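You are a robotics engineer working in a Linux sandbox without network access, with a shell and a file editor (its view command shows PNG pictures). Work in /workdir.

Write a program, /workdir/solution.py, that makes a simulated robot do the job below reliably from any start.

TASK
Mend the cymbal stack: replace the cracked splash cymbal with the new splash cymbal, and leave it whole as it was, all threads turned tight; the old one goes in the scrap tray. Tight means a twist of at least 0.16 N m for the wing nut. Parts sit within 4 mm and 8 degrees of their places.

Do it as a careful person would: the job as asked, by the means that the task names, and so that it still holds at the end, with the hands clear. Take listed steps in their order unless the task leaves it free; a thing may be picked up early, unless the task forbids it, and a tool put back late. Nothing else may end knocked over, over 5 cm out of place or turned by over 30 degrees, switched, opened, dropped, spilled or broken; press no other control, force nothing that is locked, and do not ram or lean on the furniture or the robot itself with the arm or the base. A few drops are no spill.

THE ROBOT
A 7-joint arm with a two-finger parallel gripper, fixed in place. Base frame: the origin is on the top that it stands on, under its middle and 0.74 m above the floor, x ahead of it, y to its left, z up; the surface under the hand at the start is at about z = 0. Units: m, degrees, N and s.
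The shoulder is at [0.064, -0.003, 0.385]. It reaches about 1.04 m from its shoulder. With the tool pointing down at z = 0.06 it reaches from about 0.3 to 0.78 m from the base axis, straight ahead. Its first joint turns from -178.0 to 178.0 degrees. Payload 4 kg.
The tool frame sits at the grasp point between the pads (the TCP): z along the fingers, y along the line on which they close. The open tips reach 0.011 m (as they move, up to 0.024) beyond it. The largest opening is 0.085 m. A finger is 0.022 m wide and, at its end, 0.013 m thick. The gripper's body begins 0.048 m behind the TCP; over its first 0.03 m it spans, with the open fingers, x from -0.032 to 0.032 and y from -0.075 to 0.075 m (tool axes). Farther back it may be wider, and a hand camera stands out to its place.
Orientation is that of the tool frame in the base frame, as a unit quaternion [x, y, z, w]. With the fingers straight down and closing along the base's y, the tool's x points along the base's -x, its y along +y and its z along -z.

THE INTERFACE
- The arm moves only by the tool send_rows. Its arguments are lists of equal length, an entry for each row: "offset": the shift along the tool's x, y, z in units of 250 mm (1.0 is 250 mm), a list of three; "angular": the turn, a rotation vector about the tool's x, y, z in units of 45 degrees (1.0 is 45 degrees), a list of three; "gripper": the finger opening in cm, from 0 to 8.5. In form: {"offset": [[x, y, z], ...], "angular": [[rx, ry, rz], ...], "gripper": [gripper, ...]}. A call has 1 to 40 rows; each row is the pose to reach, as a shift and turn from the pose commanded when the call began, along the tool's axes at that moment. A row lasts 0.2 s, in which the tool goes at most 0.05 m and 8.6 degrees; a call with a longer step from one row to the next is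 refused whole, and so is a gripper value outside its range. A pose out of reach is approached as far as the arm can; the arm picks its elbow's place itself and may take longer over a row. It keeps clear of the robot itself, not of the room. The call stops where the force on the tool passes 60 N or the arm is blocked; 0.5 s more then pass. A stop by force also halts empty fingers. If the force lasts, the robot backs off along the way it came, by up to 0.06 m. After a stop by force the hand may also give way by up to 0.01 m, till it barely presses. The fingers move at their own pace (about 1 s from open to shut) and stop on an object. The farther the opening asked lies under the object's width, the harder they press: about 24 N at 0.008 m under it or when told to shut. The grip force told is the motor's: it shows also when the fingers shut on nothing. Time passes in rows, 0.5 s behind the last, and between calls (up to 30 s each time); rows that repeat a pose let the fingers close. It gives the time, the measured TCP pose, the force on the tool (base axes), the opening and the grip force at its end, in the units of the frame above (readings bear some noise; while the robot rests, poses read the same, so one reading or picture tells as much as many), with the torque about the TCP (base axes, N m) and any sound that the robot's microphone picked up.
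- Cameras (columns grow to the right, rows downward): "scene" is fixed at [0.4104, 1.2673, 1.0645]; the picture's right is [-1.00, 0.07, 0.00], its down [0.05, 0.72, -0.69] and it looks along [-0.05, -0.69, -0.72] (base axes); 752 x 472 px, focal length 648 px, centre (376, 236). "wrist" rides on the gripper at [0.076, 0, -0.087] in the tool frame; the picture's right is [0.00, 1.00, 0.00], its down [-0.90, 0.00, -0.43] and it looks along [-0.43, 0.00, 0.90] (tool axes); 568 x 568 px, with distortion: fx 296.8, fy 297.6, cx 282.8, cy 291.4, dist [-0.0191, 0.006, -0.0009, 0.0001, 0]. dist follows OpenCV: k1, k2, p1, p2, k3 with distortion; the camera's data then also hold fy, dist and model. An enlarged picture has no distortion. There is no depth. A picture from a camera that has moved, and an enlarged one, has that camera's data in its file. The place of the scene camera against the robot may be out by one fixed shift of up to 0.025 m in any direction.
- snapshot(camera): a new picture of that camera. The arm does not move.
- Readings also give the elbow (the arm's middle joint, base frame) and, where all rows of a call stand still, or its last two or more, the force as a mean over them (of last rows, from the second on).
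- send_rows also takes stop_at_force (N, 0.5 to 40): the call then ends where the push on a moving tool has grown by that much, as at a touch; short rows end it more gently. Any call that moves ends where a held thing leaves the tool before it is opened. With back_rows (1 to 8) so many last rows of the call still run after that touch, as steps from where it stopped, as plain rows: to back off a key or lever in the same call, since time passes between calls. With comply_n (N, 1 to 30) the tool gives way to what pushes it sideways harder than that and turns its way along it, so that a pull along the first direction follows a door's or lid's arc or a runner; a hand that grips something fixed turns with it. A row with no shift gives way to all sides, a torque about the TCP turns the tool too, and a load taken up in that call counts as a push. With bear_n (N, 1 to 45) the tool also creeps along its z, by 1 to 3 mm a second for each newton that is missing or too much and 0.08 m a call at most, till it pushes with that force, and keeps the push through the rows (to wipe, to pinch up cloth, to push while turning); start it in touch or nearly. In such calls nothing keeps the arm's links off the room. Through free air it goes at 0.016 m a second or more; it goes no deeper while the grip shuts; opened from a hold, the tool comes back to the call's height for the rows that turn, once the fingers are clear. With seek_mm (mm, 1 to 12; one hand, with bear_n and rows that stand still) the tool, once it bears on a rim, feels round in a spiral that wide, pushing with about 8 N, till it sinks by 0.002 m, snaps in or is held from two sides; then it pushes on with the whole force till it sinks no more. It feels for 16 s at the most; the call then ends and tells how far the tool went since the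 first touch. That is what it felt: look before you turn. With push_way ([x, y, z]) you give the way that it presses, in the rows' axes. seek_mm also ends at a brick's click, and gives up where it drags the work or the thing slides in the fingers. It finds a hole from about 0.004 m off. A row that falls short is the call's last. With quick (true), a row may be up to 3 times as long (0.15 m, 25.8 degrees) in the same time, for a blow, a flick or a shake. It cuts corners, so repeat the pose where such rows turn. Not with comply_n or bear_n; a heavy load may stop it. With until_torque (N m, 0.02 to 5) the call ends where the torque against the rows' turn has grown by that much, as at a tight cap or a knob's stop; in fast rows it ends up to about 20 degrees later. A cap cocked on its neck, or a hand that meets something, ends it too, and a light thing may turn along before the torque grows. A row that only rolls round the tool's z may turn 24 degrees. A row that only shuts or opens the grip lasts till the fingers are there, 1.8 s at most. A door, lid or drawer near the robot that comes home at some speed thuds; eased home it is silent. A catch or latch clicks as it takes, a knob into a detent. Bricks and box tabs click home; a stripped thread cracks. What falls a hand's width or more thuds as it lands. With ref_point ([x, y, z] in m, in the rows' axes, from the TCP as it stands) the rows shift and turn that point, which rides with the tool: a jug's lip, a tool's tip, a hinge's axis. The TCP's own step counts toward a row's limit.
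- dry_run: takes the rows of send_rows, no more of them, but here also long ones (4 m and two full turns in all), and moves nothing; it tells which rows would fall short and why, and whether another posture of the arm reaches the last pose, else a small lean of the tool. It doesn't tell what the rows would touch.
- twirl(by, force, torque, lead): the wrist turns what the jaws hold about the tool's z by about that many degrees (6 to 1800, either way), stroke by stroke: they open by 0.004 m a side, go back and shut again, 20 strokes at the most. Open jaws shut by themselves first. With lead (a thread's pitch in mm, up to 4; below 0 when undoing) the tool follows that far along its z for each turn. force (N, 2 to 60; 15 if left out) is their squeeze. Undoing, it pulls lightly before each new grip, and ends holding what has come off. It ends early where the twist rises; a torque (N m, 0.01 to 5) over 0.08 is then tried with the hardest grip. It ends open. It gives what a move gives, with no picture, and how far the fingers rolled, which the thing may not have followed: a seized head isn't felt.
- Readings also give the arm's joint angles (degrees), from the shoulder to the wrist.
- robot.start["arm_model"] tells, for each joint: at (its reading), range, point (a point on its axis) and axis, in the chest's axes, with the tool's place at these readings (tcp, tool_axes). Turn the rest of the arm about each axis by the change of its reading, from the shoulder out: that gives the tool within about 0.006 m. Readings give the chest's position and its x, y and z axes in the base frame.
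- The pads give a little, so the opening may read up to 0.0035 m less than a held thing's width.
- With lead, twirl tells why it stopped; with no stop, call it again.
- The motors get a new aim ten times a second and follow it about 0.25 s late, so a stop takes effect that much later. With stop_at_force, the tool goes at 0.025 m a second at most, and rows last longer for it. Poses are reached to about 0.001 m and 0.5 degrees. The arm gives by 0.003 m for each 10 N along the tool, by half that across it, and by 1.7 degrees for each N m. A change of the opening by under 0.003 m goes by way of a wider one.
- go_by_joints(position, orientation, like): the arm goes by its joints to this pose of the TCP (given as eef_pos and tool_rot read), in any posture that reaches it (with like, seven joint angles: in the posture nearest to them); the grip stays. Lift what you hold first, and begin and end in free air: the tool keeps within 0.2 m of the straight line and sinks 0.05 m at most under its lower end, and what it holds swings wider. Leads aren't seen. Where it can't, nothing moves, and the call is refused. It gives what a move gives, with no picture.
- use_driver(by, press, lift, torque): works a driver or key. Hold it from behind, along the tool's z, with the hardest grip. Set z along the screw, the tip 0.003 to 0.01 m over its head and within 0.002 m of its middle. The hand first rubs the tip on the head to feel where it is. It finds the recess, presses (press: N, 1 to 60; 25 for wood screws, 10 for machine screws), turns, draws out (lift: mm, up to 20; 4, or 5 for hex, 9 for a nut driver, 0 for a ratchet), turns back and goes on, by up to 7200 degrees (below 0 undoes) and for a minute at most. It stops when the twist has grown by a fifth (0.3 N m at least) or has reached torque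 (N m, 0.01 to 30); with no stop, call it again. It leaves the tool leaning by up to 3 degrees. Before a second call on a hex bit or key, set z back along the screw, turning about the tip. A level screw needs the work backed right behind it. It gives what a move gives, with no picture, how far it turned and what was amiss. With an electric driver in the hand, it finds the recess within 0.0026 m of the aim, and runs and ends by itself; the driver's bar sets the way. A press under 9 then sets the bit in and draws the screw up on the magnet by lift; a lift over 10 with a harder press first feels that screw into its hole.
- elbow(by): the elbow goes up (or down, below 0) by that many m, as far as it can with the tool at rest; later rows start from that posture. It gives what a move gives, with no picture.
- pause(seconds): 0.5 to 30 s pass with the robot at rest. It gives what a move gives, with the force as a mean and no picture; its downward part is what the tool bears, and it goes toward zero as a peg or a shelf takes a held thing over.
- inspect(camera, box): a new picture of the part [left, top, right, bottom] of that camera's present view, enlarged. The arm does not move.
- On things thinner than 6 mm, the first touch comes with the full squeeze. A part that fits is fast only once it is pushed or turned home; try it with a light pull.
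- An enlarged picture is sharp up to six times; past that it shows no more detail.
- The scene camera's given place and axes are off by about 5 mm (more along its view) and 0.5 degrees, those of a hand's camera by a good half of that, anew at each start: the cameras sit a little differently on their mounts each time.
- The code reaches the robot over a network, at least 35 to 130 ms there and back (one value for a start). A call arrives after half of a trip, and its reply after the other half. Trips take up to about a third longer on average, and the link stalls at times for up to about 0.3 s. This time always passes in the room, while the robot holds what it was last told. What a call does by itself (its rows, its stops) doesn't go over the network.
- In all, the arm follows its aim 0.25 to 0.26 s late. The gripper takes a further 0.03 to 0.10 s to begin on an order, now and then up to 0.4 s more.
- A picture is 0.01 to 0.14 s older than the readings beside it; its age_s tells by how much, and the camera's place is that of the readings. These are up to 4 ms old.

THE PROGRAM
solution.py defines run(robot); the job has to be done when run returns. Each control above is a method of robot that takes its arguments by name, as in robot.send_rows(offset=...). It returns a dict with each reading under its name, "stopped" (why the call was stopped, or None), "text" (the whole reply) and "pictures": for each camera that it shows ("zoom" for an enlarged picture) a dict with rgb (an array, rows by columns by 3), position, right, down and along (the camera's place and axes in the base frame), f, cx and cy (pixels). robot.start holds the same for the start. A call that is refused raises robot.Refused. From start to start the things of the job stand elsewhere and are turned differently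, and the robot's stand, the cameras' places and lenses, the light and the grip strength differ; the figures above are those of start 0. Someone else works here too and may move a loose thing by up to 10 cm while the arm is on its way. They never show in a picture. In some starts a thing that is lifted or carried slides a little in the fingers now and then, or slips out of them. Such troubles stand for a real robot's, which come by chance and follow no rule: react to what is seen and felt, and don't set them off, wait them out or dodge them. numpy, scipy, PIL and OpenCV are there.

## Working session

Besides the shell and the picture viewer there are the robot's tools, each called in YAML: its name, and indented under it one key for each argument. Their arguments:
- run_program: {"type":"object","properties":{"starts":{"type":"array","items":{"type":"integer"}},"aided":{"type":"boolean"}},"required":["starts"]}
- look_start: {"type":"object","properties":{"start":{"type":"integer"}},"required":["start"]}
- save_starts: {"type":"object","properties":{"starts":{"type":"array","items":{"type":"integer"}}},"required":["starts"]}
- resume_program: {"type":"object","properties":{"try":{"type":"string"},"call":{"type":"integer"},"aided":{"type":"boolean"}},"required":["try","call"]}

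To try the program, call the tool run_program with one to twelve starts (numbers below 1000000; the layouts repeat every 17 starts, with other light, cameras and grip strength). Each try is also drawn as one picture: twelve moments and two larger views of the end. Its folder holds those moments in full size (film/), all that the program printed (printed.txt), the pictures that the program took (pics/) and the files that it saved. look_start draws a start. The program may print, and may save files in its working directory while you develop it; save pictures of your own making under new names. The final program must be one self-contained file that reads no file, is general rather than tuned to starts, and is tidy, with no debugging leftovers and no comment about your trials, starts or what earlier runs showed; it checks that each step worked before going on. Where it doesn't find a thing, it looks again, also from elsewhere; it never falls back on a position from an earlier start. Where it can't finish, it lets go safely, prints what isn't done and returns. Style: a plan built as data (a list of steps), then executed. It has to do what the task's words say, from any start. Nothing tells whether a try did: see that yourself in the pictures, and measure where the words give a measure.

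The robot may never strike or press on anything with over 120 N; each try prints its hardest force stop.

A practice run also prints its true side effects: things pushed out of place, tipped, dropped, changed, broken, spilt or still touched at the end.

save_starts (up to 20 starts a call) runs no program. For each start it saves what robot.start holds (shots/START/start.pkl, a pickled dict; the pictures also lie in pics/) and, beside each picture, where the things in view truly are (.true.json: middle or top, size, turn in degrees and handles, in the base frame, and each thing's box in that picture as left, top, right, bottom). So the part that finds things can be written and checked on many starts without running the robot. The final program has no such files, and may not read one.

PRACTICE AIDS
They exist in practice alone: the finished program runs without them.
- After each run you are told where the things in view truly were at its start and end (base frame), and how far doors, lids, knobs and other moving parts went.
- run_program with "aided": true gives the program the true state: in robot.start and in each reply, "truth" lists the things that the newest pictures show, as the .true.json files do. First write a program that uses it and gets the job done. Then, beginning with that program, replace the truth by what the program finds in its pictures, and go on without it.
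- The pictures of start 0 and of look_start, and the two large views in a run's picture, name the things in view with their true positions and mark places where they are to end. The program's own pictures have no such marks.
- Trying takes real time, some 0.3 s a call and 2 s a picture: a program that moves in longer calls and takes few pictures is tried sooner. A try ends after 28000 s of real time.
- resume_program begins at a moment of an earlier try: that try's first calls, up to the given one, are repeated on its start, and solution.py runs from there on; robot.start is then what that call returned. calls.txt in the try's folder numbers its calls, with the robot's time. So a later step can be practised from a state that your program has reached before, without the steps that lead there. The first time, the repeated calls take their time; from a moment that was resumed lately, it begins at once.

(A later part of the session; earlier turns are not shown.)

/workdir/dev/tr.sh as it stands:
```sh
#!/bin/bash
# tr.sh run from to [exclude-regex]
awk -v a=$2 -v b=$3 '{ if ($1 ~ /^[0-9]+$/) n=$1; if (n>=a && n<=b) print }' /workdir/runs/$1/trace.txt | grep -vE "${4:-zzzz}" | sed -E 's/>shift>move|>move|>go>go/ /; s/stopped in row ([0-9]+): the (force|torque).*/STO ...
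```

```bash
cd /workdir && sed -n 421,813p src/f_job.py
```

```text
        middle, turned = self.room.tray
        offsets = [u * ahead(turned) + v * ahead(turned + 90) for u, v in itertools.product((0, 0.012, -0.012), repeat=2)]
        return [station for offset in offsets for station in self.lay_stations(at(middle, TRAY_FLOOR), sides, 10, 125 * np.linalg.norm(offset), offset)]

    def lay(self, station, where):
        pinch = station.way
        self.arm.move(*station.poses[1], step=0.015, stop_at_force=3)
        self.arm.move(*station.poses[2], step=0.004, stop_at_force=2)
        self.arm.shift(-0.013 * UP, step=0.002, stop_at_force=2)
        self.check_hold()
        self.left(where)
        play = self.arm.place - pinch.row(pinch.tilt, 0.0)[0]
        self.arm.send([(place + play, axes, opening) for place, axes, opening in pinch.ramp()])

    def scrap(self):
        station = self.arm.go(self.tray_stations((self.hold.side,)), ignore=("tray",))
        tray = spot_tray([self.eye.look()], self.room.tray[0], 0.26)
        if tray.score > 0.5 and apart(tray.place, self.room.tray[0]) > 0.012:
            self.note_tray(tray)
            raise Trouble("the scrap tray is no longer where it was")
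        self.lay(station, "tray")

    def slips_on(self):
        """Lowers the held part a little; True where the rod has gone into its bore, and into that of the felt in the chime."""
        part = self.hold.part
        if part is NUT:
            if not self.sink(ROD_TOP - 0.004, 0.001):
                self.arm.seek(4, 0.004)
            return self.holds(BY_HUB) and self.bore()[2] < ROD_TOP - 0.003
        if part is CHIME:
            return self.sink(ROD_TOP - 0.007, 0.001) and self.sight_hold()
        return self.sink(ROD_TOP - 0.009, 0.001)

    def thread(self):
        """Lowers the held part over the rod, feeling round for its bore; one that will not go is set down to be taken anew."""
        part = self.hold.part
        offsets = spiral(0.0022, 4, heading_of(self.arm.tool[:, 2]), 2.5) if part in (OLD, NEW) else spiral(0.0016, 1 if part is NUT else 2)
        self.sight_hold()
        self.arm.settle(at(self.rod, self.bore()[2]), self.hold.bore, tries=1)
        if self.sink(ROD_TOP + 0.006, 0.005):
            for offset in offsets[:1] + offsets:
                self.arm.settle(at(self.rod + offset, ROD_TOP + 0.004), self.hold.bore, within=0.001)
                if self.slips_on():
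                    return
                self.lift(ROD_TOP + 0.004)
                self.sight_hold()
        self.lift(0.19)
        if part not in (OLD, NEW):
            self.park()
            self.doubt_felt(part)
        raise Trouble(f"the {part.name} does not go over the rod")

    def centre(self):
        """Feels for the rod on all sides of the bore, and gives the place of the TCP that has it in the middle."""
        middle, across = self.arm.tcp, self.arm.tool[:, 0]
        for way in (np.cross(UP, across), across):
            self.arm.settle(middle)
            start, touches = self.arm.place, []
            for sense in (1, -1):
                self.arm.move(start + 0.004 * sense * way, step=0.0006, stop_at_force=2)
                touches.append(self.arm.tcp)
            middle = middle + way * ((np.mean(touches, axis=0) - middle) @ way)
        return middle

    def seat(self):
        """Lowers the threaded part to its seat; where it catches on the rod's sleeve, it feels round for the way on."""
        part, middle = self.hold.part, None
        for offset in spiral(0.0008, 1):
            if self.sink(part.seat + 0.005, 0.003) and self.sink(part.seat - 0.005, 0.001):
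                break
            if self.bore()[2] < part.seat + 0.0035:
                return
            self.arm.shift(0.003 * UP)
            middle = self.centre() if middle is None else middle
            self.arm.settle(middle + offset, within=0.0004)
        self.lift(0.19)
        raise Trouble(f"the {part.name} does not seat")

    def stack(self):
        hold, part = self.hold, self.hold.part
        if isinstance(part, Dish):
            stations = self.pinches(part, "rod", at(self.rod, part.seat), (hold.side,))
            for station in stations:
                station.poses = [(at(self.rod, 0.19) - station.way.axes @ hold.bore, station.way.axes)] + station.poses[2::-1]
        else:
            stations = [Station([(at(self.rod, z + part.grasp.over), facing(heading)) for z in (0.19, part.seat)]) for heading in range(0, 360, 30)]
        station = self.arm.go(stations, ignore=("stack",), level=self.level())
        self.sight_stack(self.eye.look())
        self.thread()
        if part is TOP_FELT:
            self.sink(NUT_SEAT, 0.002)
        else:
            self.seat()
        if part is FELT:
            self.rod = at((self.rod + self.bore()) / 2, 0.0)
        self.left("cup" if part is TOP_FELT else "rod")
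        if isinstance(part, Dish):
            self.leave_rim(station.way)
        else:
            self.arm.grip(hold.grasp.opened)
            self.arm.move(at(self.rod, 0.22))

    # The nut: the hand works it in strokes of half a turn; angles count anticlockwise from the stroke's end

    def nut_stations(self, headings, angles):
        """Stations over the rod, with the hand at one of the headings and at one of the angles of its stroke."""
        return [Station([(at(self.rod, z + BY_HUB.over), facing(heading - angle + turned)) for z, turned in
                         ((0.19, angle), (NUT_SEAT, angle), (NUT_SEAT, 90), (NUT_SEAT, 0), (NUT_SEAT, 90), (NUT_SEAT, 180))],
                        (heading - angle, angle), rank / 10)
                for heading in headings for rank, angle in enumerate(angles)]

    def grip_nut(self, angles):
        """Grips the nut on the rod between its wings."""
        top = at(self.rod, NUT_SEAT + NUT_HEIGHT)
        self.sight_stack(self.look_down(top, 0.2))
        wings = NUT_LOOK.spot(self.eye.look(top, 0.04), self.rod, 0.003, NUT_SEAT).heading
        self.arm.move(self.arm.place, opening=BY_HUB.opened)
        station = self.arm.go(self.nut_stations((wings + 90, wings - 90), angles), ignore=("stack",))
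        self.stroke_end, self.turned = station.way
        grip = station.poses[1][0]
        self.arm.move(grip + 0.036 * UP)
        if not self.arm.move(grip, step=0.004, stop_at_force=4):
            self.arm.move(*station.poses[0])
            raise Trouble("the fingers touched the nut from above")
        self.arm.settle(grip)
        self.shut_on(NUT, BY_HUB)

    def roll(self, to, step, lead, **options):
        """Rolls the hand to an angle of its stroke, rising by lead for each turn; False where that was cut short."""
        place, start = self.arm.place, self.turned

        def row(angle):
            return at(place, max(place[2] + lead * (angle - start) / 360, NUT_SEAT + BY_HUB.over - 0.001)), facing(self.stroke_end + angle)

        angles = np.linspace(start, to, math.ceil(abs(to - start) / step) + 1)[1:]
        done = self.arm.send([(*row(angle), self.arm.opening) for angle in angles], **options)
        self.turned = to if done else (heading_of(self.arm.tool[:, 1]) - self.stroke_end + 90) % 360 - 90
        self.arm.place, self.arm.axes = row(self.turned)
        return done

    def wind(self, to, step=22.5, **options):
        """Turns the nut along its thread; a hand that is off centre swings round the rod, which tells where that is."""
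        before, start = self.arm.tcp, self.turned
        done = self.roll(to, step, THREAD_PITCH, **options)
        if abs(self.turned - start) > 120:
            self.rod = self.rod + 0.5 * at((before + self.arm.tcp) / 2 - self.rod, 0.0)
        return done

    def grip_anew(self, to):
        """Lets go of the nut, goes to the other end of the stroke and grips it again."""
        self.arm.move(self.arm.place, opening=0.062)
        self.arm.move(at(self.rod, self.arm.place[2]))
        self.roll(to, 22.5, 0.0)
        self.shut_on(NUT, BY_HUB)

    def nut_is_fast(self):
        """Tries the nut with a light pull."""
        place = self.arm.place
        self.arm.move(place, rest=3)
        rest, fast = self.arm.force[2], False
        for rise in (0.0015, 0.003, 0.0045):
            self.arm.move(place + rise * UP, rest=3)
            fast = self.arm.force[2] - rest < -2.5
            if fast:
                break
        self.arm.move(place)
        return fast

    def unscrew(self):
        self.grip_nut(range(0, 101, 20))
        self.wind(self.turned + 50, 8.0)
        strokes = round(2 * (THREAD_TOP - NUT_SEAT) / THREAD_PITCH)
        for stroke in range(2 * strokes):
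            self.wind(180)
            if stroke >= strokes - 2 and not self.nut_is_fast():
                break
            self.grip_anew(0)
        else:
            raise Trouble("the nut does not come off")
        self.took(Hold(NUT, BY_HUB, np.array([0.0, 0.0, BY_HUB.over]), self.arm.tool.T))
        self.lift(0.19)

    def twist(self, samples=4):
        """The torque about the rod, as a mean."""
        return np.mean([self.arm.read(self.robot.pause(seconds=0.5))["torque"][2] for _ in range(samples)])

    def set_nut_on(self):
        self.stroke_end, self.turned = self.arm.go(self.nut_stations(range(0, 360, 15), [180]), ignore=("stack",)).way
        self.sight_stack(self.eye.look())
        self.thread()
        self.sink(THREAD_TOP - 0.004, 0.001, 4)
        self.left("rod")

    def start_thread(self):
        if not self.holds(BY_HUB):
            self.grip_nut(range(180, 79, -20))
            if self.nut_is_fast():
                return
        for _ in range(6):
            self.wind(0, 15.0, bear_n=4)
            self.arm.place = at(self.arm.place, self.arm.tcp[2] - 0.001)
            fast = self.nut_is_fast()
            self.grip_anew(180)
            if fast:
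                return
        raise Trouble("the nut does not take the thread")

    def nip_up(self):
        """Turns the nut on in small steps till it is tight; False where it turns out to be still running free."""
        for step in range(25):
            if self.turned < 1:
                self.grip_anew(180)
            self.wind(max(self.turned - 4, 0))
            twist = self.twist()
            if twist > 1.35 * TIGHT:
                return True
            if step >= 4 and twist < 0.25 * TIGHT:
                break
        return False

    def tighten(self):
        if not self.holds(BY_HUB):
            self.grip_nut(range(180, 79, -20))
        for _ in range(22):
            if self.turned < 1:
                self.grip_anew(180)
            near = self.arm.place[2] - BY_HUB.over < NUT_SEAT + 0.002
            if not self.wind(0, 10.0 if near else 22.5, until_torque=0.1) and self.nip_up():
                return self.back_off()
        raise Trouble("the nut does not get tight")

    # Steps

    def bring(self, part, goal):
        if part is not TOP_FELT:
            self.gather_felt()
        if self.where[part] == goal:
            return
        if self.hold is None:
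            if part is NUT and self.where[part] == "rod":
                self.unscrew()
            else:
                (self.take_dish if isinstance(part, Dish) else self.take_knob)(part)
        if self.hold.makeshift and goal != "table":
            self.park()
            raise Trouble(f"the {part.name} had to be set down to be taken anew")
        {"table": self.park, "tray": self.scrap}.get(goal, self.set_nut_on if part is NUT else self.stack)()

    def bed_felt(self):
        """Sees that the top felt lies in the cup of the chime, and puts it there if it came off by itself."""
        self.gather_felt()
        if self.where[TOP_FELT] != "cup":
            self.bring(TOP_FELT, "cup")
            if not self.felt_lies_flat():
                self.doubt_felt(CHIME)
                raise Trouble("the top felt does not lie flat in the chime")

    def felt_lies_flat(self):
        place = at(self.rod, CHIME_SEAT) if self.where[CHIME] == "rod" else self.locate(CHIME).place
        return SEATED_FELT_LOOK.spot(self.look_down(place, 0.24, 0.05), place, 0.004, place[2] + SHEET).score > 0.52

    def lies_in_tray(self, view):
        sighting = OLD.look.spot(view, self.room.tray[0], 0.1, TRAY_FLOOR + SPLASH_HEIGHT - SHEET)
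        return sighting.score > 0.35 and self.room.off_tray(sighting.place) < -SPLASH_RADIUS / 2

    def check_tray(self):
        if not (self.lies_in_tray(self.eye.look()) or self.lies_in_tray(self.look_down(at(self.room.tray[0], 0.0), 0.36))):
            raise Trouble("the cracked splash is not to be seen in the tray")

    def check_stack(self):
        view = self.look_down(at(self.rod, NUT_SEAT), 0.25, 0.1)
        if STACK_LOOK.spot(view, self.rod, 0.01).score < 0.6 or NUT.look.spot(view, self.rod, 0.01, NUT_SEAT).score < 0.35:
            raise Trouble("the stack does not look whole")

    # After trouble

    def back_off(self):
        """Takes the fingers off the nut, where they hold it on the rod."""
        if self.hold is None and self.holds(BY_HUB):
            self.arm.grip(0.062)
            self.arm.shift(0.08 * UP)

    def doubt_felt(self, part):
        """After trouble with the chime, its felt may no longer lie in the cup."""
        if part is CHIME and self.where[TOP_FELT] == "cup":
            self.where[TOP_FELT], self.places[TOP_FELT] = "astray", self.places.get(CHIME, self.rod)

    def gather_felt(self):
        """Sets the top felt down on the table where it has left its place in the cup."""
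        if self.where[TOP_FELT] == "astray":
            if self.where[CHIME] == "table" and self.overhang(CHIME, self.places[CHIME]) > 0:
                self.take_dish(CHIME)
            self.put_aside()
            if self.felt_lies_flat():
                self.forget(TOP_FELT)
                self.where[TOP_FELT] = "cup"
        if self.where[TOP_FELT] in ("astray", "hand"):
            self.bring(TOP_FELT, "table")

    def recover(self):
        """Finds out where a part that left the fingers has fallen: back on the rod or the holder, into the tray or on the table."""
        part, last = self.hold.part, at(self.bore(), 0.0)
        seats = {} if part is TOP_FELT else {"rod": at(self.rod, THREAD_TOP if part is NUT else part.seat)}
        if part is NEW:
            seats["holder"] = at(self.room.things["holder"][0][0], HOLDER_SEAT)
        self.left("astray" if isinstance(part, Knob) else "table")
        self.note(part, last)
        self.doubt_felt(part)
        self.arm.shift(0.04 * UP, opening=0.062)
        for where, place in seats.items():
            if apart(place, last) < 0.25 and part.look.spot(self.look_down(place, 0.2, part.radius + 0.03), place, 0.004, place[2]).score > 0.5:
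                self.forget(part)
                self.where[part] = where
                return self.note_stack() if where == "rod" else self.note(part, place)
        if part is OLD and self.lies_in_tray(self.look_down(at(self.room.tray[0], 0.0), 0.36)):
            self.forget(part)
            self.where[part] = "tray"
        elif part is CHIME:
            self.locate(part)

    def put_aside(self):
        if self.hold is not None:
            self.park()

    def put_back(self):
        if self.hold is not None:
            self.stack()

    def withdraw(self):
        self.back_off()
        self.arm.move(at(self.arm.place, max(self.arm.place[2], 0.25)))

    def attempt(self, title, action, *arguments):
        """Runs a step, again where it meets with trouble; False where it could not be done."""
        slipped, troubles = False, []
        while len(troubles) < 12 and all(troubles.count(trouble) < 6 for trouble in troubles):
            try:
                if slipped and self.hold is not None:
                    self.recover()
                slipped = False
                action(self, *arguments)
                return True
            except (Trouble, self.robot.Refused) as trouble:
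                print(f"{title}: {trouble}")
                troubles.append(str(trouble))
                slipped = isinstance(trouble, Slipped) or (self.hold is not None and not self.holds(self.hold.grasp))
                try:
                    self.back_off()
                except (Trouble, self.robot.Refused):
                    pass
        return False


# Each step: its title, whether later steps depend on it, what to do and with what.
PLAN = [
    ("find the stack, the new splash and the tray", True, Job.survey),
    ("measure the stack", True, Job.measure),
    ("plan where parts can be set down", True, Job.reserve),
    ("unscrew the wing nut and set it down", True, Job.bring, NUT, "table"),
    ("take off the chime with the top felt", True, Job.bring, CHIME, "table"),
    ("take off the middle felt", True, Job.bring, FELT, "table"),
    ("put the cracked splash in the scrap tray", True, Job.bring, OLD, "tray"),
    ("see that it lies in the tray", False, Job.check_tray),
    ("put the new splash on the rod", True, Job.bring, NEW, "rod"),
    ("put the middle felt back", True, Job.bring, FELT, "rod"),
    ("put the chime back with the top felt", True, Job.bring, CHIME, "rod"),
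    ("see that the top felt lies in the chime", True, Job.bed_felt),
    ("set the wing nut on the rod", True, Job.bring, NUT, "rod"),
    ("start it on its thread", True, Job.start_thread),
    ("turn the wing nut tight", True, Job.tighten),
    ("see that the stack is whole", False, Job.check_stack),
]

# What is done instead of the rest where a needed step fails.
RETREAT = [
    ("set down what is held", Job.put_aside),
    ("put it on the rod, where there is no other room", Job.put_back),
    ("lift the hand clear", Job.withdraw),
]


def run(robot):
    job, undone = Job(robot), []
    for number, (title, needed, *step) in enumerate(PLAN):
        if job.attempt(title, *step):
            continue
        undone.append(title)
        if needed:
            undone += [later[0] for later in PLAN[number + 1:]]
            for way_out in RETREAT:
                job.attempt(*way_out)
            break
    print("Not done: " + "; ".join(undone) if undone else "Done.")
```

```bash
cd /workdir && cat src/e_parts.py && grep -n "put the middle felt back" runs/060_start112/trace.txt | head -20; ls runs/060_start112
```

```text
class Eye:
    """The robot's cameras."""

    def __init__(self, robot, arm):
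        self.robot, self.arm = robot, arm
        picture = robot.start["pictures"]["wrist"]
        place, axes = camera_pose(picture)
        self.mount = arm.tool.T @ (place - arm.tcp), arm.tool.T @ axes
        self.whole = self.view(picture)

    def view(self, picture):
        view = View(picture, self.mount, self.arm.tcp, self.arm.tool)
        view.hide_hand(self.arm.gap)
        return view

    def room(self):
        picture = self.robot.snapshot(camera="scene")["pictures"]["scene"]
        return View(picture, camera_pose(picture))

    def look(self, point=None, radius=None):
        """A picture from the hand: the whole view, or an enlarged one of what lies round a point."""
        if point is None:
            return self.view(self.robot.snapshot(camera="wrist")["pictures"]["wrist"])
        self.whole.tcp, self.whole.tool = self.arm.tcp, self.arm.tool
        self.whole.remount(self.mount)
        size, middle = min(self.whole.clear.shape), self.whole.project(point)
        reach = np.abs(self.whole.project(circle(point, radius, self.whole.axes)) - middle).max()
        side = int(np.clip(2 * reach, size / 6, size))
        left, top = np.clip(middle - side / 2, 0, size - side).astype(int).tolist()
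        reply = self.robot.inspect(camera="wrist", box=[left, top, left + side, top + side])
        return self.view(reply["pictures"]["zoom"])


# ----------------------------------------------------------------------------------------------
# The parts

@dataclass(frozen=True)
class Grasp:
    """A way to grip: the opening before it, the one asked in it, and the least and greatest gap that it leaves.

    From above, the TCP is so far over the part's place, and the fingers close along its heading plus one of the swings.
    """
    opened: float
    shut: float
    gaps: tuple
    over: float = 0.0
    swings: tuple = ()


BY_HUB = Grasp(0.036, 0.0, (0.017, 0.027), 0.027, (90, 270))
BY_WING_TIPS = Grasp(0.068, 0.0, (0.012, 0.053), 0.022, (0, 180))
BY_ENDS = Grasp(0.05, 0.0, (0.012, 0.032), 0.027, (90, 270))
BY_SIDES = Grasp(0.052, 0.03, (0.032, 0.042), 0.025, tuple(range(0, 360, 30)))
BY_WIDTH = dataclasses.replace(BY_SIDES, swings=(0, 180))
BY_RIM = Grasp(0.022, 0.0, (0.0012, 0.007))


@dataclass(frozen=True)
class Part:
    """A part with a bore; its place is the middle of the bore's lower end."""
    name: str
    look: Round
    grasp: Grasp
    radius: float
    top: float
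    seat: float

    def outlines(self, view, place, axes):
        """The edges that it shows in a view, in its own axes."""
        return [circle(z * UP, radius) for radius, z in self.look.rims]

    def fit(self, view, place, axes, frame, spread, trials=((0, 0, 0),)):
        """Its place as a picture shows it, and the share of its edges that is seen there.

        spread tells how far it may be shifted along each axis of the frame and turned about it;
        the fit is begun from each of the trial shifts.
        """
        edges = self.outlines(view, place, axes)

        def pose(values):
            return place + frame @ values[:3], turn(frame @ values[3:]) @ axes

        def placed(values):
            middle, turned = pose(values)
            return [(view, middle + edge @ turned.T, 0.0) for edge in edges]

        fits = [fit_outlines(placed, np.r_[shift, 0.0, 0, 0], np.array(spread), (0.004, 0.002, 0.001, 0.0006), 0.0002) for shift in trials]
        values, _, shares = max(fits, key=lambda fit: np.mean(fit[2]) - 10 * np.linalg.norm(fit[0][:3]))
        return pose(values)[0], np.mean(shares)


@dataclass(frozen=True)
class Knob(Part):
    """A part that is gripped from above: how it may look after a fall, and the grasps for it upright and tumbled."""
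    rests: tuple
    upright: tuple
    tumbled: tuple

    def station(self, sighting, grasp, swing, lean):
        """The way down to it with the hand leaning about the closing line; about that line a tumbled part is then righted."""
        heading = sighting.heading + swing
        axes = turn(lean * ahead(heading)) @ facing(heading)
        grip = sighting.place + (grasp.over - TIP_REACH) * UP - axes @ [-np.sign(lean) * FINGER_HALF, 0, TIP_REACH]
        righting = np.clip(lean - sighting.tilt * ahead(swing)[0], -25, 50) - lean
        upright = (turn(righting * ahead(heading)) @ axes).T
        bore = axes.T @ (sighting.place - grip) - 0.0002 * abs(righting) * upright[:, 2]
        hold = Hold(self, grasp, bore, upright, makeshift=lean != 0 or grasp is not self.grasp)
        cost = abs(lean) / 2.5 + (sighting.tilt - abs(righting)) / 1.5 + 8 * (grasp is not self.grasp)
        return Station([(grip - back * axes[:, 2], axes) for back in (0.05 if lean else 0.075, 0.0)], hold, cost)

    def stations(self, sighting, leans):
        grasps = self.tumbled if sighting.tilt else self.upright
        return [self.station(sighting, grasp, swing, lean) for grasp in grasps for swing in grasp.swings for lean in leans]

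    def spheres(self, hold):
        return np.array([[*(hold.bore + hold.axes[:, 2] * 0.012), self.radius]])


@dataclass(frozen=True)
class Dish(Part):
    """A cymbal: the height of its rim over its place, the pitch of pads that lie flat on its brim,
    how far past its middle it rocks, and how far the rim stays ahead of the TCP in a pinch."""
    rim: float
    brim: float
    pivot: float
    lead: float

    def outlines(self, view, place, axes):
        band = np.vstack([circle((self.rim + z) * UP, self.radius) for z in (-SHEET / 2, SHEET / 2)])
        return [(view.hull(place + band @ axes.T, 240) - place) @ axes]

    def rocked(self, place, heading, tilt):
        """The near point of the rim when that is lifted till the cymbal tilts so much."""
        arm = complex(self.radius + self.pivot, self.rim) * np.exp(1j * math.radians(tilt))
        return place + ahead(heading) * (self.pivot - arm.real) + UP * arm.imag

    def spheres(self, hold):
        rim = circle(hold.bore + self.rim * hold.axes[:, 2], self.radius - 0.003, hold.axes, 20)
        brim = circle(hold.bore + self.rim * 0.6 * hold.axes[:, 2], self.radius * 0.6, hold.axes, 10)
        return np.vstack([np.c_[rim, [0.005] * 20], np.c_[brim, [0.008] * 10], [*hold.bore, 0.02]])


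NUT = Knob("wing nut", NUT_LOOK, BY_HUB, WING_RADIUS, NUT_HEIGHT, NUT_SEAT, NUT_RESTS, (BY_HUB, BY_WING_TIPS), (BY_ENDS, BY_WING_TIPS))
FELT = Knob("middle felt", FELT_LOOK, BY_SIDES, FELT_RADIUS, FELT_HEIGHT, FELT_SEAT, FELT_RESTS, (BY_SIDES,), (BY_WIDTH,))
TOP_FELT = dataclasses.replace(FELT, name="top felt", seat=CHIME_SEAT + SHEET)
CHIME = Dish("chime", CHIME_LOOK, BY_RIM, CHIME_RADIUS, CHIME_HEIGHT, CHIME_SEAT, rim=0.0193, brim=16.0, pivot=CHIME_FOOT, lead=0.005)
OLD = Dish("cracked splash", OLD_LOOK, BY_RIM, SPLASH_RADIUS, SHEET, SPLASH_SEAT, rim=-0.01475, brim=-9.6, pivot=0.018, lead=-0.005)
NEW = dataclasses.replace(OLD, name="new splash", look=NEW_LOOK)
LYING = dataclasses.replace(OLD, name="splash that lies on its rim", rim=0.0, pivot=SPLASH_RADIUS)


@dataclass
class Hold:
    """A part in the fingers: its bore and its axes in tool axes, and which way up the hand is.

    A makeshift hold will do to set the part down, but not to put it on the rod.
    """
    part: Part
    grasp: Grasp
    bore: np.ndarray
    axes: np.ndarray
    side: int = 1
    makeshift: bool = False


@dataclass(frozen=True)
class Pinch:
    """The hand at the rim of a cymbal that stands at a place."""
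    dish: Dish
    place: np.ndarray
    heading: float
    pitch: float
    side: int
    lead: float

    @property
    def axes(self):
        return facing(self.heading, self.pitch, self.side)

    @property
    def tilt(self):
        """The cymbal's tilt when its brim lies flat between the pads."""
        return self.pitch - self.dish.brim

    def row(self, tilt, opening, slack=0.0, back=0.0, up=0.0):
        """The row that has the lower pad at the rim, or by slack under it, as far as the table allows."""
        _, across, forward = (self.axes * [1, self.side, 1]).T
        place = (self.dish.rocked(self.place, self.heading, tilt) - self.lead * forward
                 + (max(opening - SHEET, 0) / 2 - slack) * across - back * ahead(self.heading))
        lowest = TIP_REACH * -forward[2] + (opening / 2 + 0.011) * across[2] + 0.0008
        return at(place, max(place[2], lowest) + up), self.axes, opening

    def poses(self):
        rows = [self.row(0, 0.022, back=0.045, up=0.04), self.row(0, 0.022, back=0.04), self.row(0, 0.022),
                self.row(self.tilt, 0.0, up=0.08)]
        return [row[:2] for row in rows]

    def ramp(self):
        """Rows that open the hand and steepen it to a ramp, off which the rim then slides."""
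        steps = zip(np.linspace(self.pitch, 45, 7), (0.008, 0.012, 0.016, 0.02, 0.025, 0.03, 0.03))
        rows = [dataclasses.replace(self, pitch=pitch).row(self.tilt, opening) for pitch, opening in steps]
        steps = zip(np.linspace(self.lead, 0.032, 12), np.linspace(self.tilt, 12, 12))
        rows += [dataclasses.replace(self, pitch=45, lead=lead).row(tilt, 0.03) for lead, tilt in steps]
        return rows + [(rows[-1][0] + k * (0.025 * UP - 0.012 * ahead(self.heading)), *rows[-1][1:]) for k in (0, 1, 2, 3)]

    def hold(self):
        """How the cymbal ends up in the fingers; tilted steeply, it slides till its bore meets the pin."""
        tcp = self.row(self.tilt, 0.0)[0]
        axes = turn(np.cross(UP, ahead(self.heading)) * self.tilt)
        pivot = self.dish.pivot * ahead(self.heading)
        bore = self.axes.T @ (self.place + pivot - axes @ pivot - tcp) + [0, 0, 0.004 if self.tilt > 27 else 0.0]
        return Hold(self.dish, BY_RIM, bore, self.axes.T @ axes, self.side)


def spiral(step, rings, heading=0.0, stretch=1.0):
    """Level offsets on a honeycomb, from the middle outward; stretched, it goes farther along the heading than across."""
    way, side = ahead(heading), ahead(heading + 90)
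    spots = [(i + j / 2, j * math.sqrt(0.75)) for i, j in itertools.product(range(-2 * rings, 2 * rings + 1), repeat=2)]
    spots = sorted((round(math.hypot(u, v * stretch), 2), math.atan2(v, u), u, v) for u, v in spots)
    return [step * (u * way + v * side) for reach, _, u, v in spots if reach <= rings]


calls.txt
film
film.png
gos.pkl
meta.json
pics
printed.txt
solution.py
states.pkl
trace.txt
```

View /workdir/runs/060_start112/film.png

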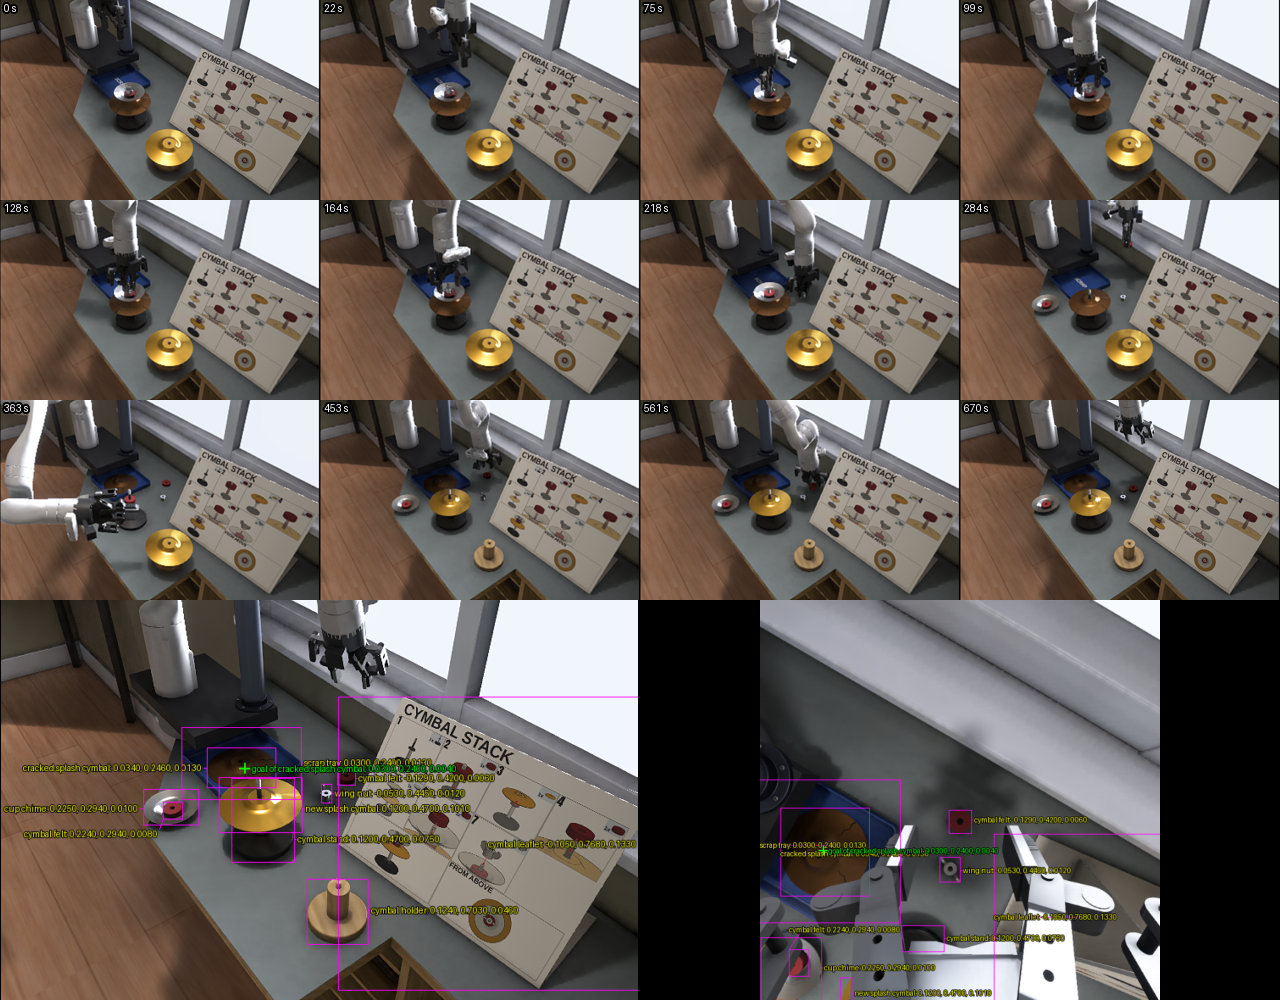

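```bash
cd /workdir && grep -n "take_knob" runs/060_start112/trace.txt | head -3; grep -nE "^[a-z#=]" runs/060_start112/trace.txt | head -40; cat runs/060_start112/meta.json | head -c 1500
```

```text
138:118 265 attempt>take_knob>go>go [120.0, 470.2, 209.1] h90 F[0.5, 0.5, 0.1] T0.0 g12.8/0 q[69, 37, -20, 97, 16, 49, 84] dq1 
140:119 267 attempt>take_knob>move [120.2, 470.1, 208.8] h90 F[0.2, -0.1, -0.1] T0.0 g52.4/0 
141:120 267 attempt>take_knob>confirm>look [120.2, 470.1, 208.8] h90 F[0.2, -0.1, -0.1] T0.0 g52.4/0 PIC10 felt[120, 469, 101]/0 new[124, 703, 74]/0 felt[120, 469, 115]/0 chime[225, 294, 10]/0 felt[224, 294, 8]/0 nut[-53, 445, 12]/0 cracked[120, 469, 101]/0 
[{"n": 1, "who": "attempt>survey>lookouts>room", "cam": "scene", "tcp": [0.1556, 0.4591, 0.3765], "rot": [0.0, 1.0, 0.0, 0.0], "gap": 0.0853, "truth": [{"name": "cymbal stand", "centre": [0.12, 0.47, 0.075], "size": [0.12, 0.12, 0.15], "yaw": 90.0, "tilt": 0, "foot_top_z": [0.0, 0.15]}, {"name": "new splash cymbal", "centre": [0.124, 0.703, 0.074], "size": [0.152, 0.152, 0.017], "yaw": 74.0, "tilt": 0, "foot_top_z": [0.065, 0.082]}, {"name": "cup chime", "centre": [0.12, 0.47, 0.131], "size": [0.108, 0.108, 0.02], "yaw": 90.0, "tilt": 0, "foot_top_z": [0.121, 0.141]}, {"name": "cymbal felt", "centre": [0.12, 0.47, 0.129], "size": [0.038, 0.036, 0.012], "yaw": 90.0, "tilt": 0, "foot_top_z": [0.123, 0.135]}, {"name": "wing nut", "centre": [0.12, 0.47, 0.147], "size": [0.05, 0.022, 0.023], "yaw": 90.0, "tilt": 0, "foot_top_z": [0.136, 0.159]}, {"name": "cracked splash cymbal", "centre": [0.12, 0.47, 0.101], "size": [0.152, 0.152, 0.017], "yaw": 90.0, "tilt": 0, "foot_top_z": [0.092, 0.109]}, {"name": "scrap tray", "top": [0.03, 0.24, 0.004], "size": [0.19, 0.19], "yaw": 90.0}, {"name": "cymbal holder", "centre":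 [0.124, 0.703, 0.046], "size": [0.1, 0.1, 0.091], "yaw": 74.0, "tilt": 0, "foot_top_z": [0.0, 0.091]}, {"name": "scrap tray", "centre": [0.03, 0.24, 0.013], "size": [0.2, 0.2, 0.025], "yaw": 90.0, "tilt": 0, "foot_top_z": [0.0, 0.025]}], "f": 648.4, "cx": 376.0, "mount": [[0.0759, 0.0011999999999999789, -0.08650000000000002], [[-0.00026574689231308873, -0.902206926931131
```

```bash
cd /workdir && grep -n "take_knob" runs/060_start112/trace.txt | awk -F'[: ]' '{print $2}' | tr '\n' ' ' | cut -c1-400; echo; W=260 dev/tr.sh 060_start112 190 262
```

```text
118 119 120 121 122 123 124 125 126 180 181 182 183 184 185 186 187 188 189 190 191 192 193 194 195 196 197 198 199 200 201 202 203 204 205 206 207 209 210 211 212 213 214 215 216 217 218 219 220 221 227 228 229 230 231 232 233 234 235 236 237 238 239 240 246 247 248 249 250 251 252 253 254 255 256 257 258 259 265 266 267 268 269 270 271 272 273 279 280 281 282 283 284 285 286 287 288 289 290 291 

190 420 attempt>take_knob>shut_on>grip [-129.5,370.8,25.2] h-150 F[-0.2,0.1,0.0] T0.0 g62.0/0 
191 422 attempt>take_knob>shut_on [-129.7,370.7,76.4] h-150 F[1.0,-0.6,-0.2] T0.02 g62.0/0 
 TROUBLE ('the fingers missed the middle felt',)
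192 424 attempt>take_knob>locate>look_down [-114.7,398.5,253.9] h150 F[0.0,0.1,0.7] T0.03 g62.0/0 q[76,43,-63,101,42,64,88] dq0 
 go cost 1.9 of 60 cpu 0.1
193 424 attempt>take_knob>locate>look_down>look [-114.7,398.5,253.9] h150 F[0.0,0.1,0.7] T0.03 g62.0/0 PIC20
 spot r19 [-129.0,379.2,0.0] 0.02 0.0
 spot r19 [-183.0,317.2,0.0] 0.91 0.0
 spot t45/0 [-181.4,320.0,0.0] 0.70 336.0
 spot t60/0 [-182.6,317.6,0.0] 0.58 348.0
 spot t72/0 [-181.4,321.2,0.0] 0.45 324.0
 spot t82/0 [-179.0,322.4,0.0] 0.38 324.0
 spot t90/0 [-169.4,316.4,0.0] 0.31 84.0
194 424 attempt>take_knob>locate>make_out>look [-114.7,398.5,253.9] h150 F[0.0,0.1,0.7] T0.03 g62.0/0 PIC21
 spot r19 [-183.0,317.2,0.0] 0.90 0.0
 spot t45/0 [-184.4,318.2,0.0] 0.73 96.0
 spot t60/0 [-183.2,318.2,0.0] 0.59 96.0
 spot t72/0 [-185.6,317.0,0.0] 0.47 102.0
 spot t82/0 [-188.0,315.8,0.0] 0.39 108.0
 spot t90/0 [-191.6,314.6,0.0] 0.27 114.0
195 435 attempt>take_knob [-78.9,375.5,185.6] h46 F[0.6,0.5,0.0] T-0.01 g62.0/0 q[70,39,-43,114,21,35,12] dq0 
196 440 attempt>take_knob [-164.2,327.8,72.5] h-60 F[-0.3,-0.5,0.6] T0.02 g62.0/0 q[86,55,-30,113,-1,23,-74] dq3 
 go cost 14.3 of 84 cpu 0.4
197 442 attempt>take_knob [-164.2,327.9,72.6] h-60 F[-0.0,-0.0,-0.0] T0.02 g52.2/0 
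198 442 attempt>take_knob>confirm>look [-164.2,327.9,72.6] h-60 F[-0.0,-0.0,-0.0] T0.02 g52.2/0 PIC22
199 443 attempt>take_knob [-172.2,322.6,55.0] h-60 F[-0.5,-0.4,-0.4] T-0.04 g52.2/0 
200 445 attempt>take_knob [-182.1,316.1,27.8] h-60 F[0.6,-0.3,0.4] T0.03 g52.2/0 
201 446 attempt>take_knob>settle [-183.0,316.9,27.7] h-60 F[0.8,-0.4,0.1] T-0.04 g52.2/0 
202 447 attempt>take_knob>settle [-182.1,316.2,27.5] h-60 F[-0.1,-0.4,-0.1] T-0.01 g52.2/0 
203 448 attempt>take_knob>settle [-183.2,316.8,26.5] h-60 F[0.1,0.1,-0.1] T-0.01 g52.2/0 
204 449 attempt>take_knob>settle [-182.4,317.6,27.5] h-60 F[0.1,0.2,0.1] T-0.04 g52.2/0 
205 449 attempt>take_knob>settle [-183.0,316.6,27.4] h-60 F[-0.3,0.3,-0.3] T0.03 g52.2/0 
206 451 attempt>take_knob>shut_on>grip [-182.9,316.7,27.3] h-60 F[0.1,0.1,-0.4] T0.01 g37.9/34 
207 453 attempt>take_knob [-164.7,327.3,73.1] h-60 F[1.2,-0.3,-0.7] T-0.01 g28.9/0 
 TROUBLE ('the middle felt is not in the fingers',)
208 454 attempt>recover [-165.5,328.5,112.9] h-60 F[-0.3,-0.7,0.3] T-0.01 g61.7/0 
209 460 attempt>take_knob>locate>look_down [18.7,415.5,169.8] h9 F[-0.2,0.5,-0.7] T0.02 g61.7/0 q[76,37,-18,108,1,38,8] dq1 
210 464 attempt>take_knob>locate>look_down [-150.2,356.1,253.3] h150 F[0.3,-0.7,0.2] T0.0 g61.7/0 q[80,41,-64,104,42,62,80] dq1 
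 go cost 5.1 of 60 cpu 0.6
211 464 attempt>take_knob>locate>look_down>look [-150.2,356.1,253.3] h150 F[0.3,-0.7,0.2] T0.0 g61.7/0 PIC23
 spot r19 [-171.4,323.4,0.0] 0.86 0.0
212 467 attempt>take_knob [-167.9,333.5,142.6] h151 F[5.2,-1.2,2.7] T-0.01 g67.0/0 q[88,48,-44,108,32,43,93] dq12 stops so far: 1,the hardest at 60 N | stopped: the force on the tool passed its limit at 60 N (the readings are from after the stop); the commande
 TROUBLE ('the force on the tool passed its limit at 60 N (the readings are from after the stop); the commanded pose is now the measured one',)
213 469 attempt>take_knob>locate>look_down [-156.6,352.9,253.5] h151 F[0.1,-0.5,1.0] T-0.04 g66.0/0 q[81,41,-64,105,42,62,80] dq1 stops so far: 1,the hardest at 60 N
 go cost 21.3 of 60 cpu 0.1
214 469 attempt>take_knob>locate>look_down>look [-156.6,352.9,253.5] h151 F[0.1,-0.5,1.0] T-0.04 g66.0/0 PIC24
 spot r19 [-171.2,323.7,0.0] 0.86 0.0
215 474 attempt>take_knob [-143.0,340.4,68.0] h120 F[0.0,-0.2,-0.1] T0.02 g66.0/0 q[84,57,-18,108,-31,35,142] dq4 stops so far: 1,the hardest at 60 N
 go cost 20.5 of 84 cpu 0.2
216 475 attempt>take_knob [-143.1,340.5,68.1] h120 F[0.0,-0.1,0.0] T-0.01 g51.9/0 stops so far: 1,the hardest at 60 N
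217 475 attempt>take_knob>confirm>look [-143.1,340.5,68.1] h120 F[0.0,-0.1,0.0] T-0.01 g51.9/0 PIC25
218 477 attempt>take_knob [-152.3,332.8,52.6] h120 F[-0.1,0.7,0.7] T-0.05 g51.9/0 stops so far: 1,the hardest at 60 N
219 479 attempt>take_knob [-167.5,326.3,26.6] h120 F[1.0,0.5,-0.4] T-0.03 g51.9/0 stops so far: 1,the hardest at 60 N
220 480 attempt>take_knob>shut_on>grip [-167.4,326.3,26.6] h120 F[0.1,-0.2,-0.0] T-0.04 g36.3/25 stops so far: 1,the hardest at 60 N
221 482 attempt>take_knob [-142.7,340.8,67.6] h120 F[-0.3,0.1,-0.3] T0.01 g36.3/25 stops so far: 1,the hardest at 60 N
222 487 attempt>park [-125.8,397.6,86.6] h120 F[-0.1,-0.3,0.4] T0.02 g36.3/26 q[85,57,-14,98,-28,46,139] dq1 stops so far: 1,the hardest at 60 N
 go cost 7.4 of 240 cpu 3.4
223 490 attempt>park>sink [-125.9,398.3,43.2] h120 F[-0.1,0.4,-0.6] T0.02 g36.3/24 stops so far: 1,the hardest at 60 N
224 492 attempt>park>sink [-125.3,397.7,26.5] h120 F[-0.1,0.5,1.5] T-0.02 g36.3/26 stops so far: 1,the hardest at 60 N | STOP11
225 494 attempt>park>grip [-125.3,397.7,26.5] h120 F[0.0,0.1,-0.1] T-0.01 g52.5/0 stops so far: 1,the hardest at 60 N
226 495 attempt>park [-126.7,397.0,90.7] h120 F[-0.3,-1.2,-0.8] T-0.01 g52.5/0 stops so far: 1,the hardest at 60 N
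 TROUBLE ('the middle felt had to be set down to be taken anew',)
227 500 attempt>take_knob>locate>look_down [-114.1,424.1,253.1] h150 F[0.3,-0.5,-0.3] T-0.01 g52.5/0 q[77,44,-60,96,41,65,92] dq1 stops so far: 1,the hardest at 60 N
 go cost 17.1 of 60 cpu 0.1
228 500 attempt>take_knob>locate>look_down>look [-114.1,424.1,253.1] h150 F[0.3,-0.5,-0.3] T-0.01 g52.5/0 PIC26
 spot r19 [-129.1,395.5,0.0] 0.91 0.0
229 503 attempt>take_knob [-110.5,405.9,72.6] h120 F[0.2,-0.3,0.1] T0.02 g52.5/0 q[78,59,-30,100,4,36,110] dq1 stops so far: 1,the hardest at 60 N
 go cost 17.2 of 84 cpu 0.3
230 504 attempt>take_knob [-110.6,406.1,73.0] h120 F[0.1,0.0,0.5] T-0.02 g52.5/0 stops so far: 1,the hardest at 60 N
231 504 attempt>take_knob>confirm>look [-110.6,406.1,73.0] h120 F[0.1,0.0,0.5] T-0.02 g52.5/0 PIC27
232 506 attempt>take_knob [-118.2,402.2,53.0] h120 F[0.4,-0.7,0.3] T0.02 g52.5/0 stops so far: 1,the hardest at 60 N
233 508 attempt>take_knob [-129.1,396.1,28.2] h120 F[-0.3,0.1,-0.8] T-0.02 g52.5/0 stops so far: 1,the hardest at 60 N
234 509 attempt>take_knob>settle [-128.0,395.7,27.4] h120 F[0.0,-0.7,-0.1] T0.0 g52.5/0 stops so far: 1,the hardest at 60 N
235 510 attempt>take_knob>settle [-129.4,395.3,27.2] h120 F[-0.7,0.9,-0.3] T-0.01 g52.5/0 stops so far: 1,the hardest at 60 N
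236 510 attempt>take_knob>settle [-128.5,394.9,27.4] h120 F[0.0,0.4,-0.4] T0.05 g52.5/0 stops so far: 1,the hardest at 60 N
237 511 attempt>take_knob>settle [-129.4,395.3,27.3] h120 F[0.1,-0.3,-0.2] T-0.01 g52.5/0 stops so far: 1,the hardest at 60 N
238 512 attempt>take_knob>settle [-129.3,395.2,27.2] h120 F[0.0,-0.1,0.1] T0.01 g52.5/0 stops so far: 1,the hardest at 60 N
239 514 attempt>take_knob>shut_on>grip [-129.2,395.3,27.3] h120 F[-0.0,-0.0,0.3] T-0.01 g36.5/25 stops so far: 1,the hardest at 60 N
240 516 attempt>take_knob [-110.5,406.5,72.9] h120 F[0.0,0.0,1.1] T0.0 g36.5/26 stops so far: 1,the hardest at 60 N
241 522 attempt>park [-130.0,420.0,86.9] h120 F[0.3,0.4,0.3] T0.01 g36.5/26 q[80,58,-30,97,3,39,108] dq0 stops so far: 1,the hardest at 60 N
 go cost 11.0 of 240 cpu 4.7
242 524 attempt>park>sink [-129.1,419.9,43.4] h120 F[0.2,0.0,0.2] T0.03 g36.1/26 stops so far: 1,the hardest at 60 N
243 527 attempt>park>sink [-130.7,419.6,28.2] h120 F[0.6,0.3,1.3] T0.01 g36.1/25 stops so far: 1,the hardest at 60 N | STOP10
244 528 attempt>park>grip [-130.7,419.6,28.2] h120 F[-0.1,-0.1,0.2] T0.03 g52.2/0 stops so far: 1,the hardest at 60 N
245 529 attempt>park [-131.0,419.6,92.7] h120 F[-0.5,0.7,0.1] T-0.02 g52.2/0 stops so far: 1,the hardest at 60 N
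 TROUBLE ('the middle felt had to be set down to be taken anew',)
246 532 attempt>take_knob>locate>look_down [-115.2,448.6,253.2] h150 F[0.8,0.7,0.3] T-0.04 g52.2/0 q[78,46,-58,91,41,66,94] dq1 stops so far: 1,the hardest at 60 N
 go cost 15.5 of 60 cpu 0.1
247 532 attempt>take_knob>locate>look_down>look [-115.2,448.6,253.2] h150 F[0.8,0.7,0.3] T-0.04 g52.2/0 PIC28
 spot r19 [-130.3,419.9,0.0] 0.92 0.0
248 536 attempt>take_knob [-111.9,430.2,72.8] h120 F[0.2,0.0,-0.1] T0.0 g52.2/0 q[86,57,-17,95,-13,41,124] dq3 stops so far: 1,the hardest at 60 N
 go cost 16.0 of 84 cpu 0.3
249 537 attempt>take_knob [-111.9,430.4,73.2] h120 F[-0.0,0.1,-0.0] T-0.01 g52.2/0 stops so far: 1,the hardest at 60 N
250 537 attempt>take_knob>confirm>look [-111.9,430.4,73.2] h120 F[-0.0,0.1,-0.0] T-0.01 g52.2/0 PIC29
251 539 attempt>take_knob [-119.8,426.2,54.6] h120 F[1.3,0.6,0.8] T-0.03 g52.2/0 stops so far: 1,the hardest at 60 N
252 541 attempt>take_knob [-129.7,419.9,26.8] h120 F[0.5,-0.2,-0.2] T0.02 g52.2/0 stops so far: 1,the hardest at 60 N
253 542 attempt>take_knob>settle [-129.5,420.1,27.1] h120 F[-0.3,-0.8,0.1] T0.0 g52.2/0 stops so far: 1,the hardest at 60 N
254 543 attempt>take_knob>settle [-131.2,420.2,28.1] h120 F[0.3,0.4,0.0] T-0.01 g52.2/0 stops so far: 1,the hardest at 60 N
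255 544 attempt>take_knob>settle [-131.0,420.2,28.1] h120 F[0.5,0.4,0.4] T0.01 g52.2/0 stops so far: 1,the hardest at 60 N
256 544 attempt>take_knob>settle [-129.4,419.9,26.9] h120 F[-0.9,-0.2,-0.4] T0.0 g52.2/0 stops so far: 1,the hardest at 60 N
257 545 attempt>take_knob>settle [-130.8,420.0,27.2] h120 F[-0.1,0.7,0.6] T0.02 g52.2/0 stops so far: 1,the hardest at 60 N
258 547 attempt>take_knob>shut_on>grip [-130.4,420.6,27.5] h120 F[-0.1,0.0,0.2] T-0.01 g36.2/26 stops so far: 1,the hardest at 60 N
259 549 attempt>take_knob [-111.9,430.3,73.0] h120 F[-0.1,0.1,-0.7] T0.02 g36.2/26 stops so far: 1,the hardest at 60 N
260 559 attempt>park [-129.5,420.6,87.5] h120 F[0.6,0.3,-0.1] T-0.03 g36.2/26 q[80,58,-31,96,4,39,107] dq1 stops so far: 1,the hardest at 60 N
 go cost 11.0 of 240 cpu 8.3
261 561 attempt>park>sink [-128.9,419.7,42.6] h120 F[0.2,0.5,-0.8] T0.02 g36.2/25 stops so far: 1,the hardest at 60 N
262 564 attempt>park>sink [-128.9,420.0,27.3] h120 F[0.0,-0.3,0.8] T0.0 g36.2/25 stops so far: 1,the hardest at 60 N | STOP10
```

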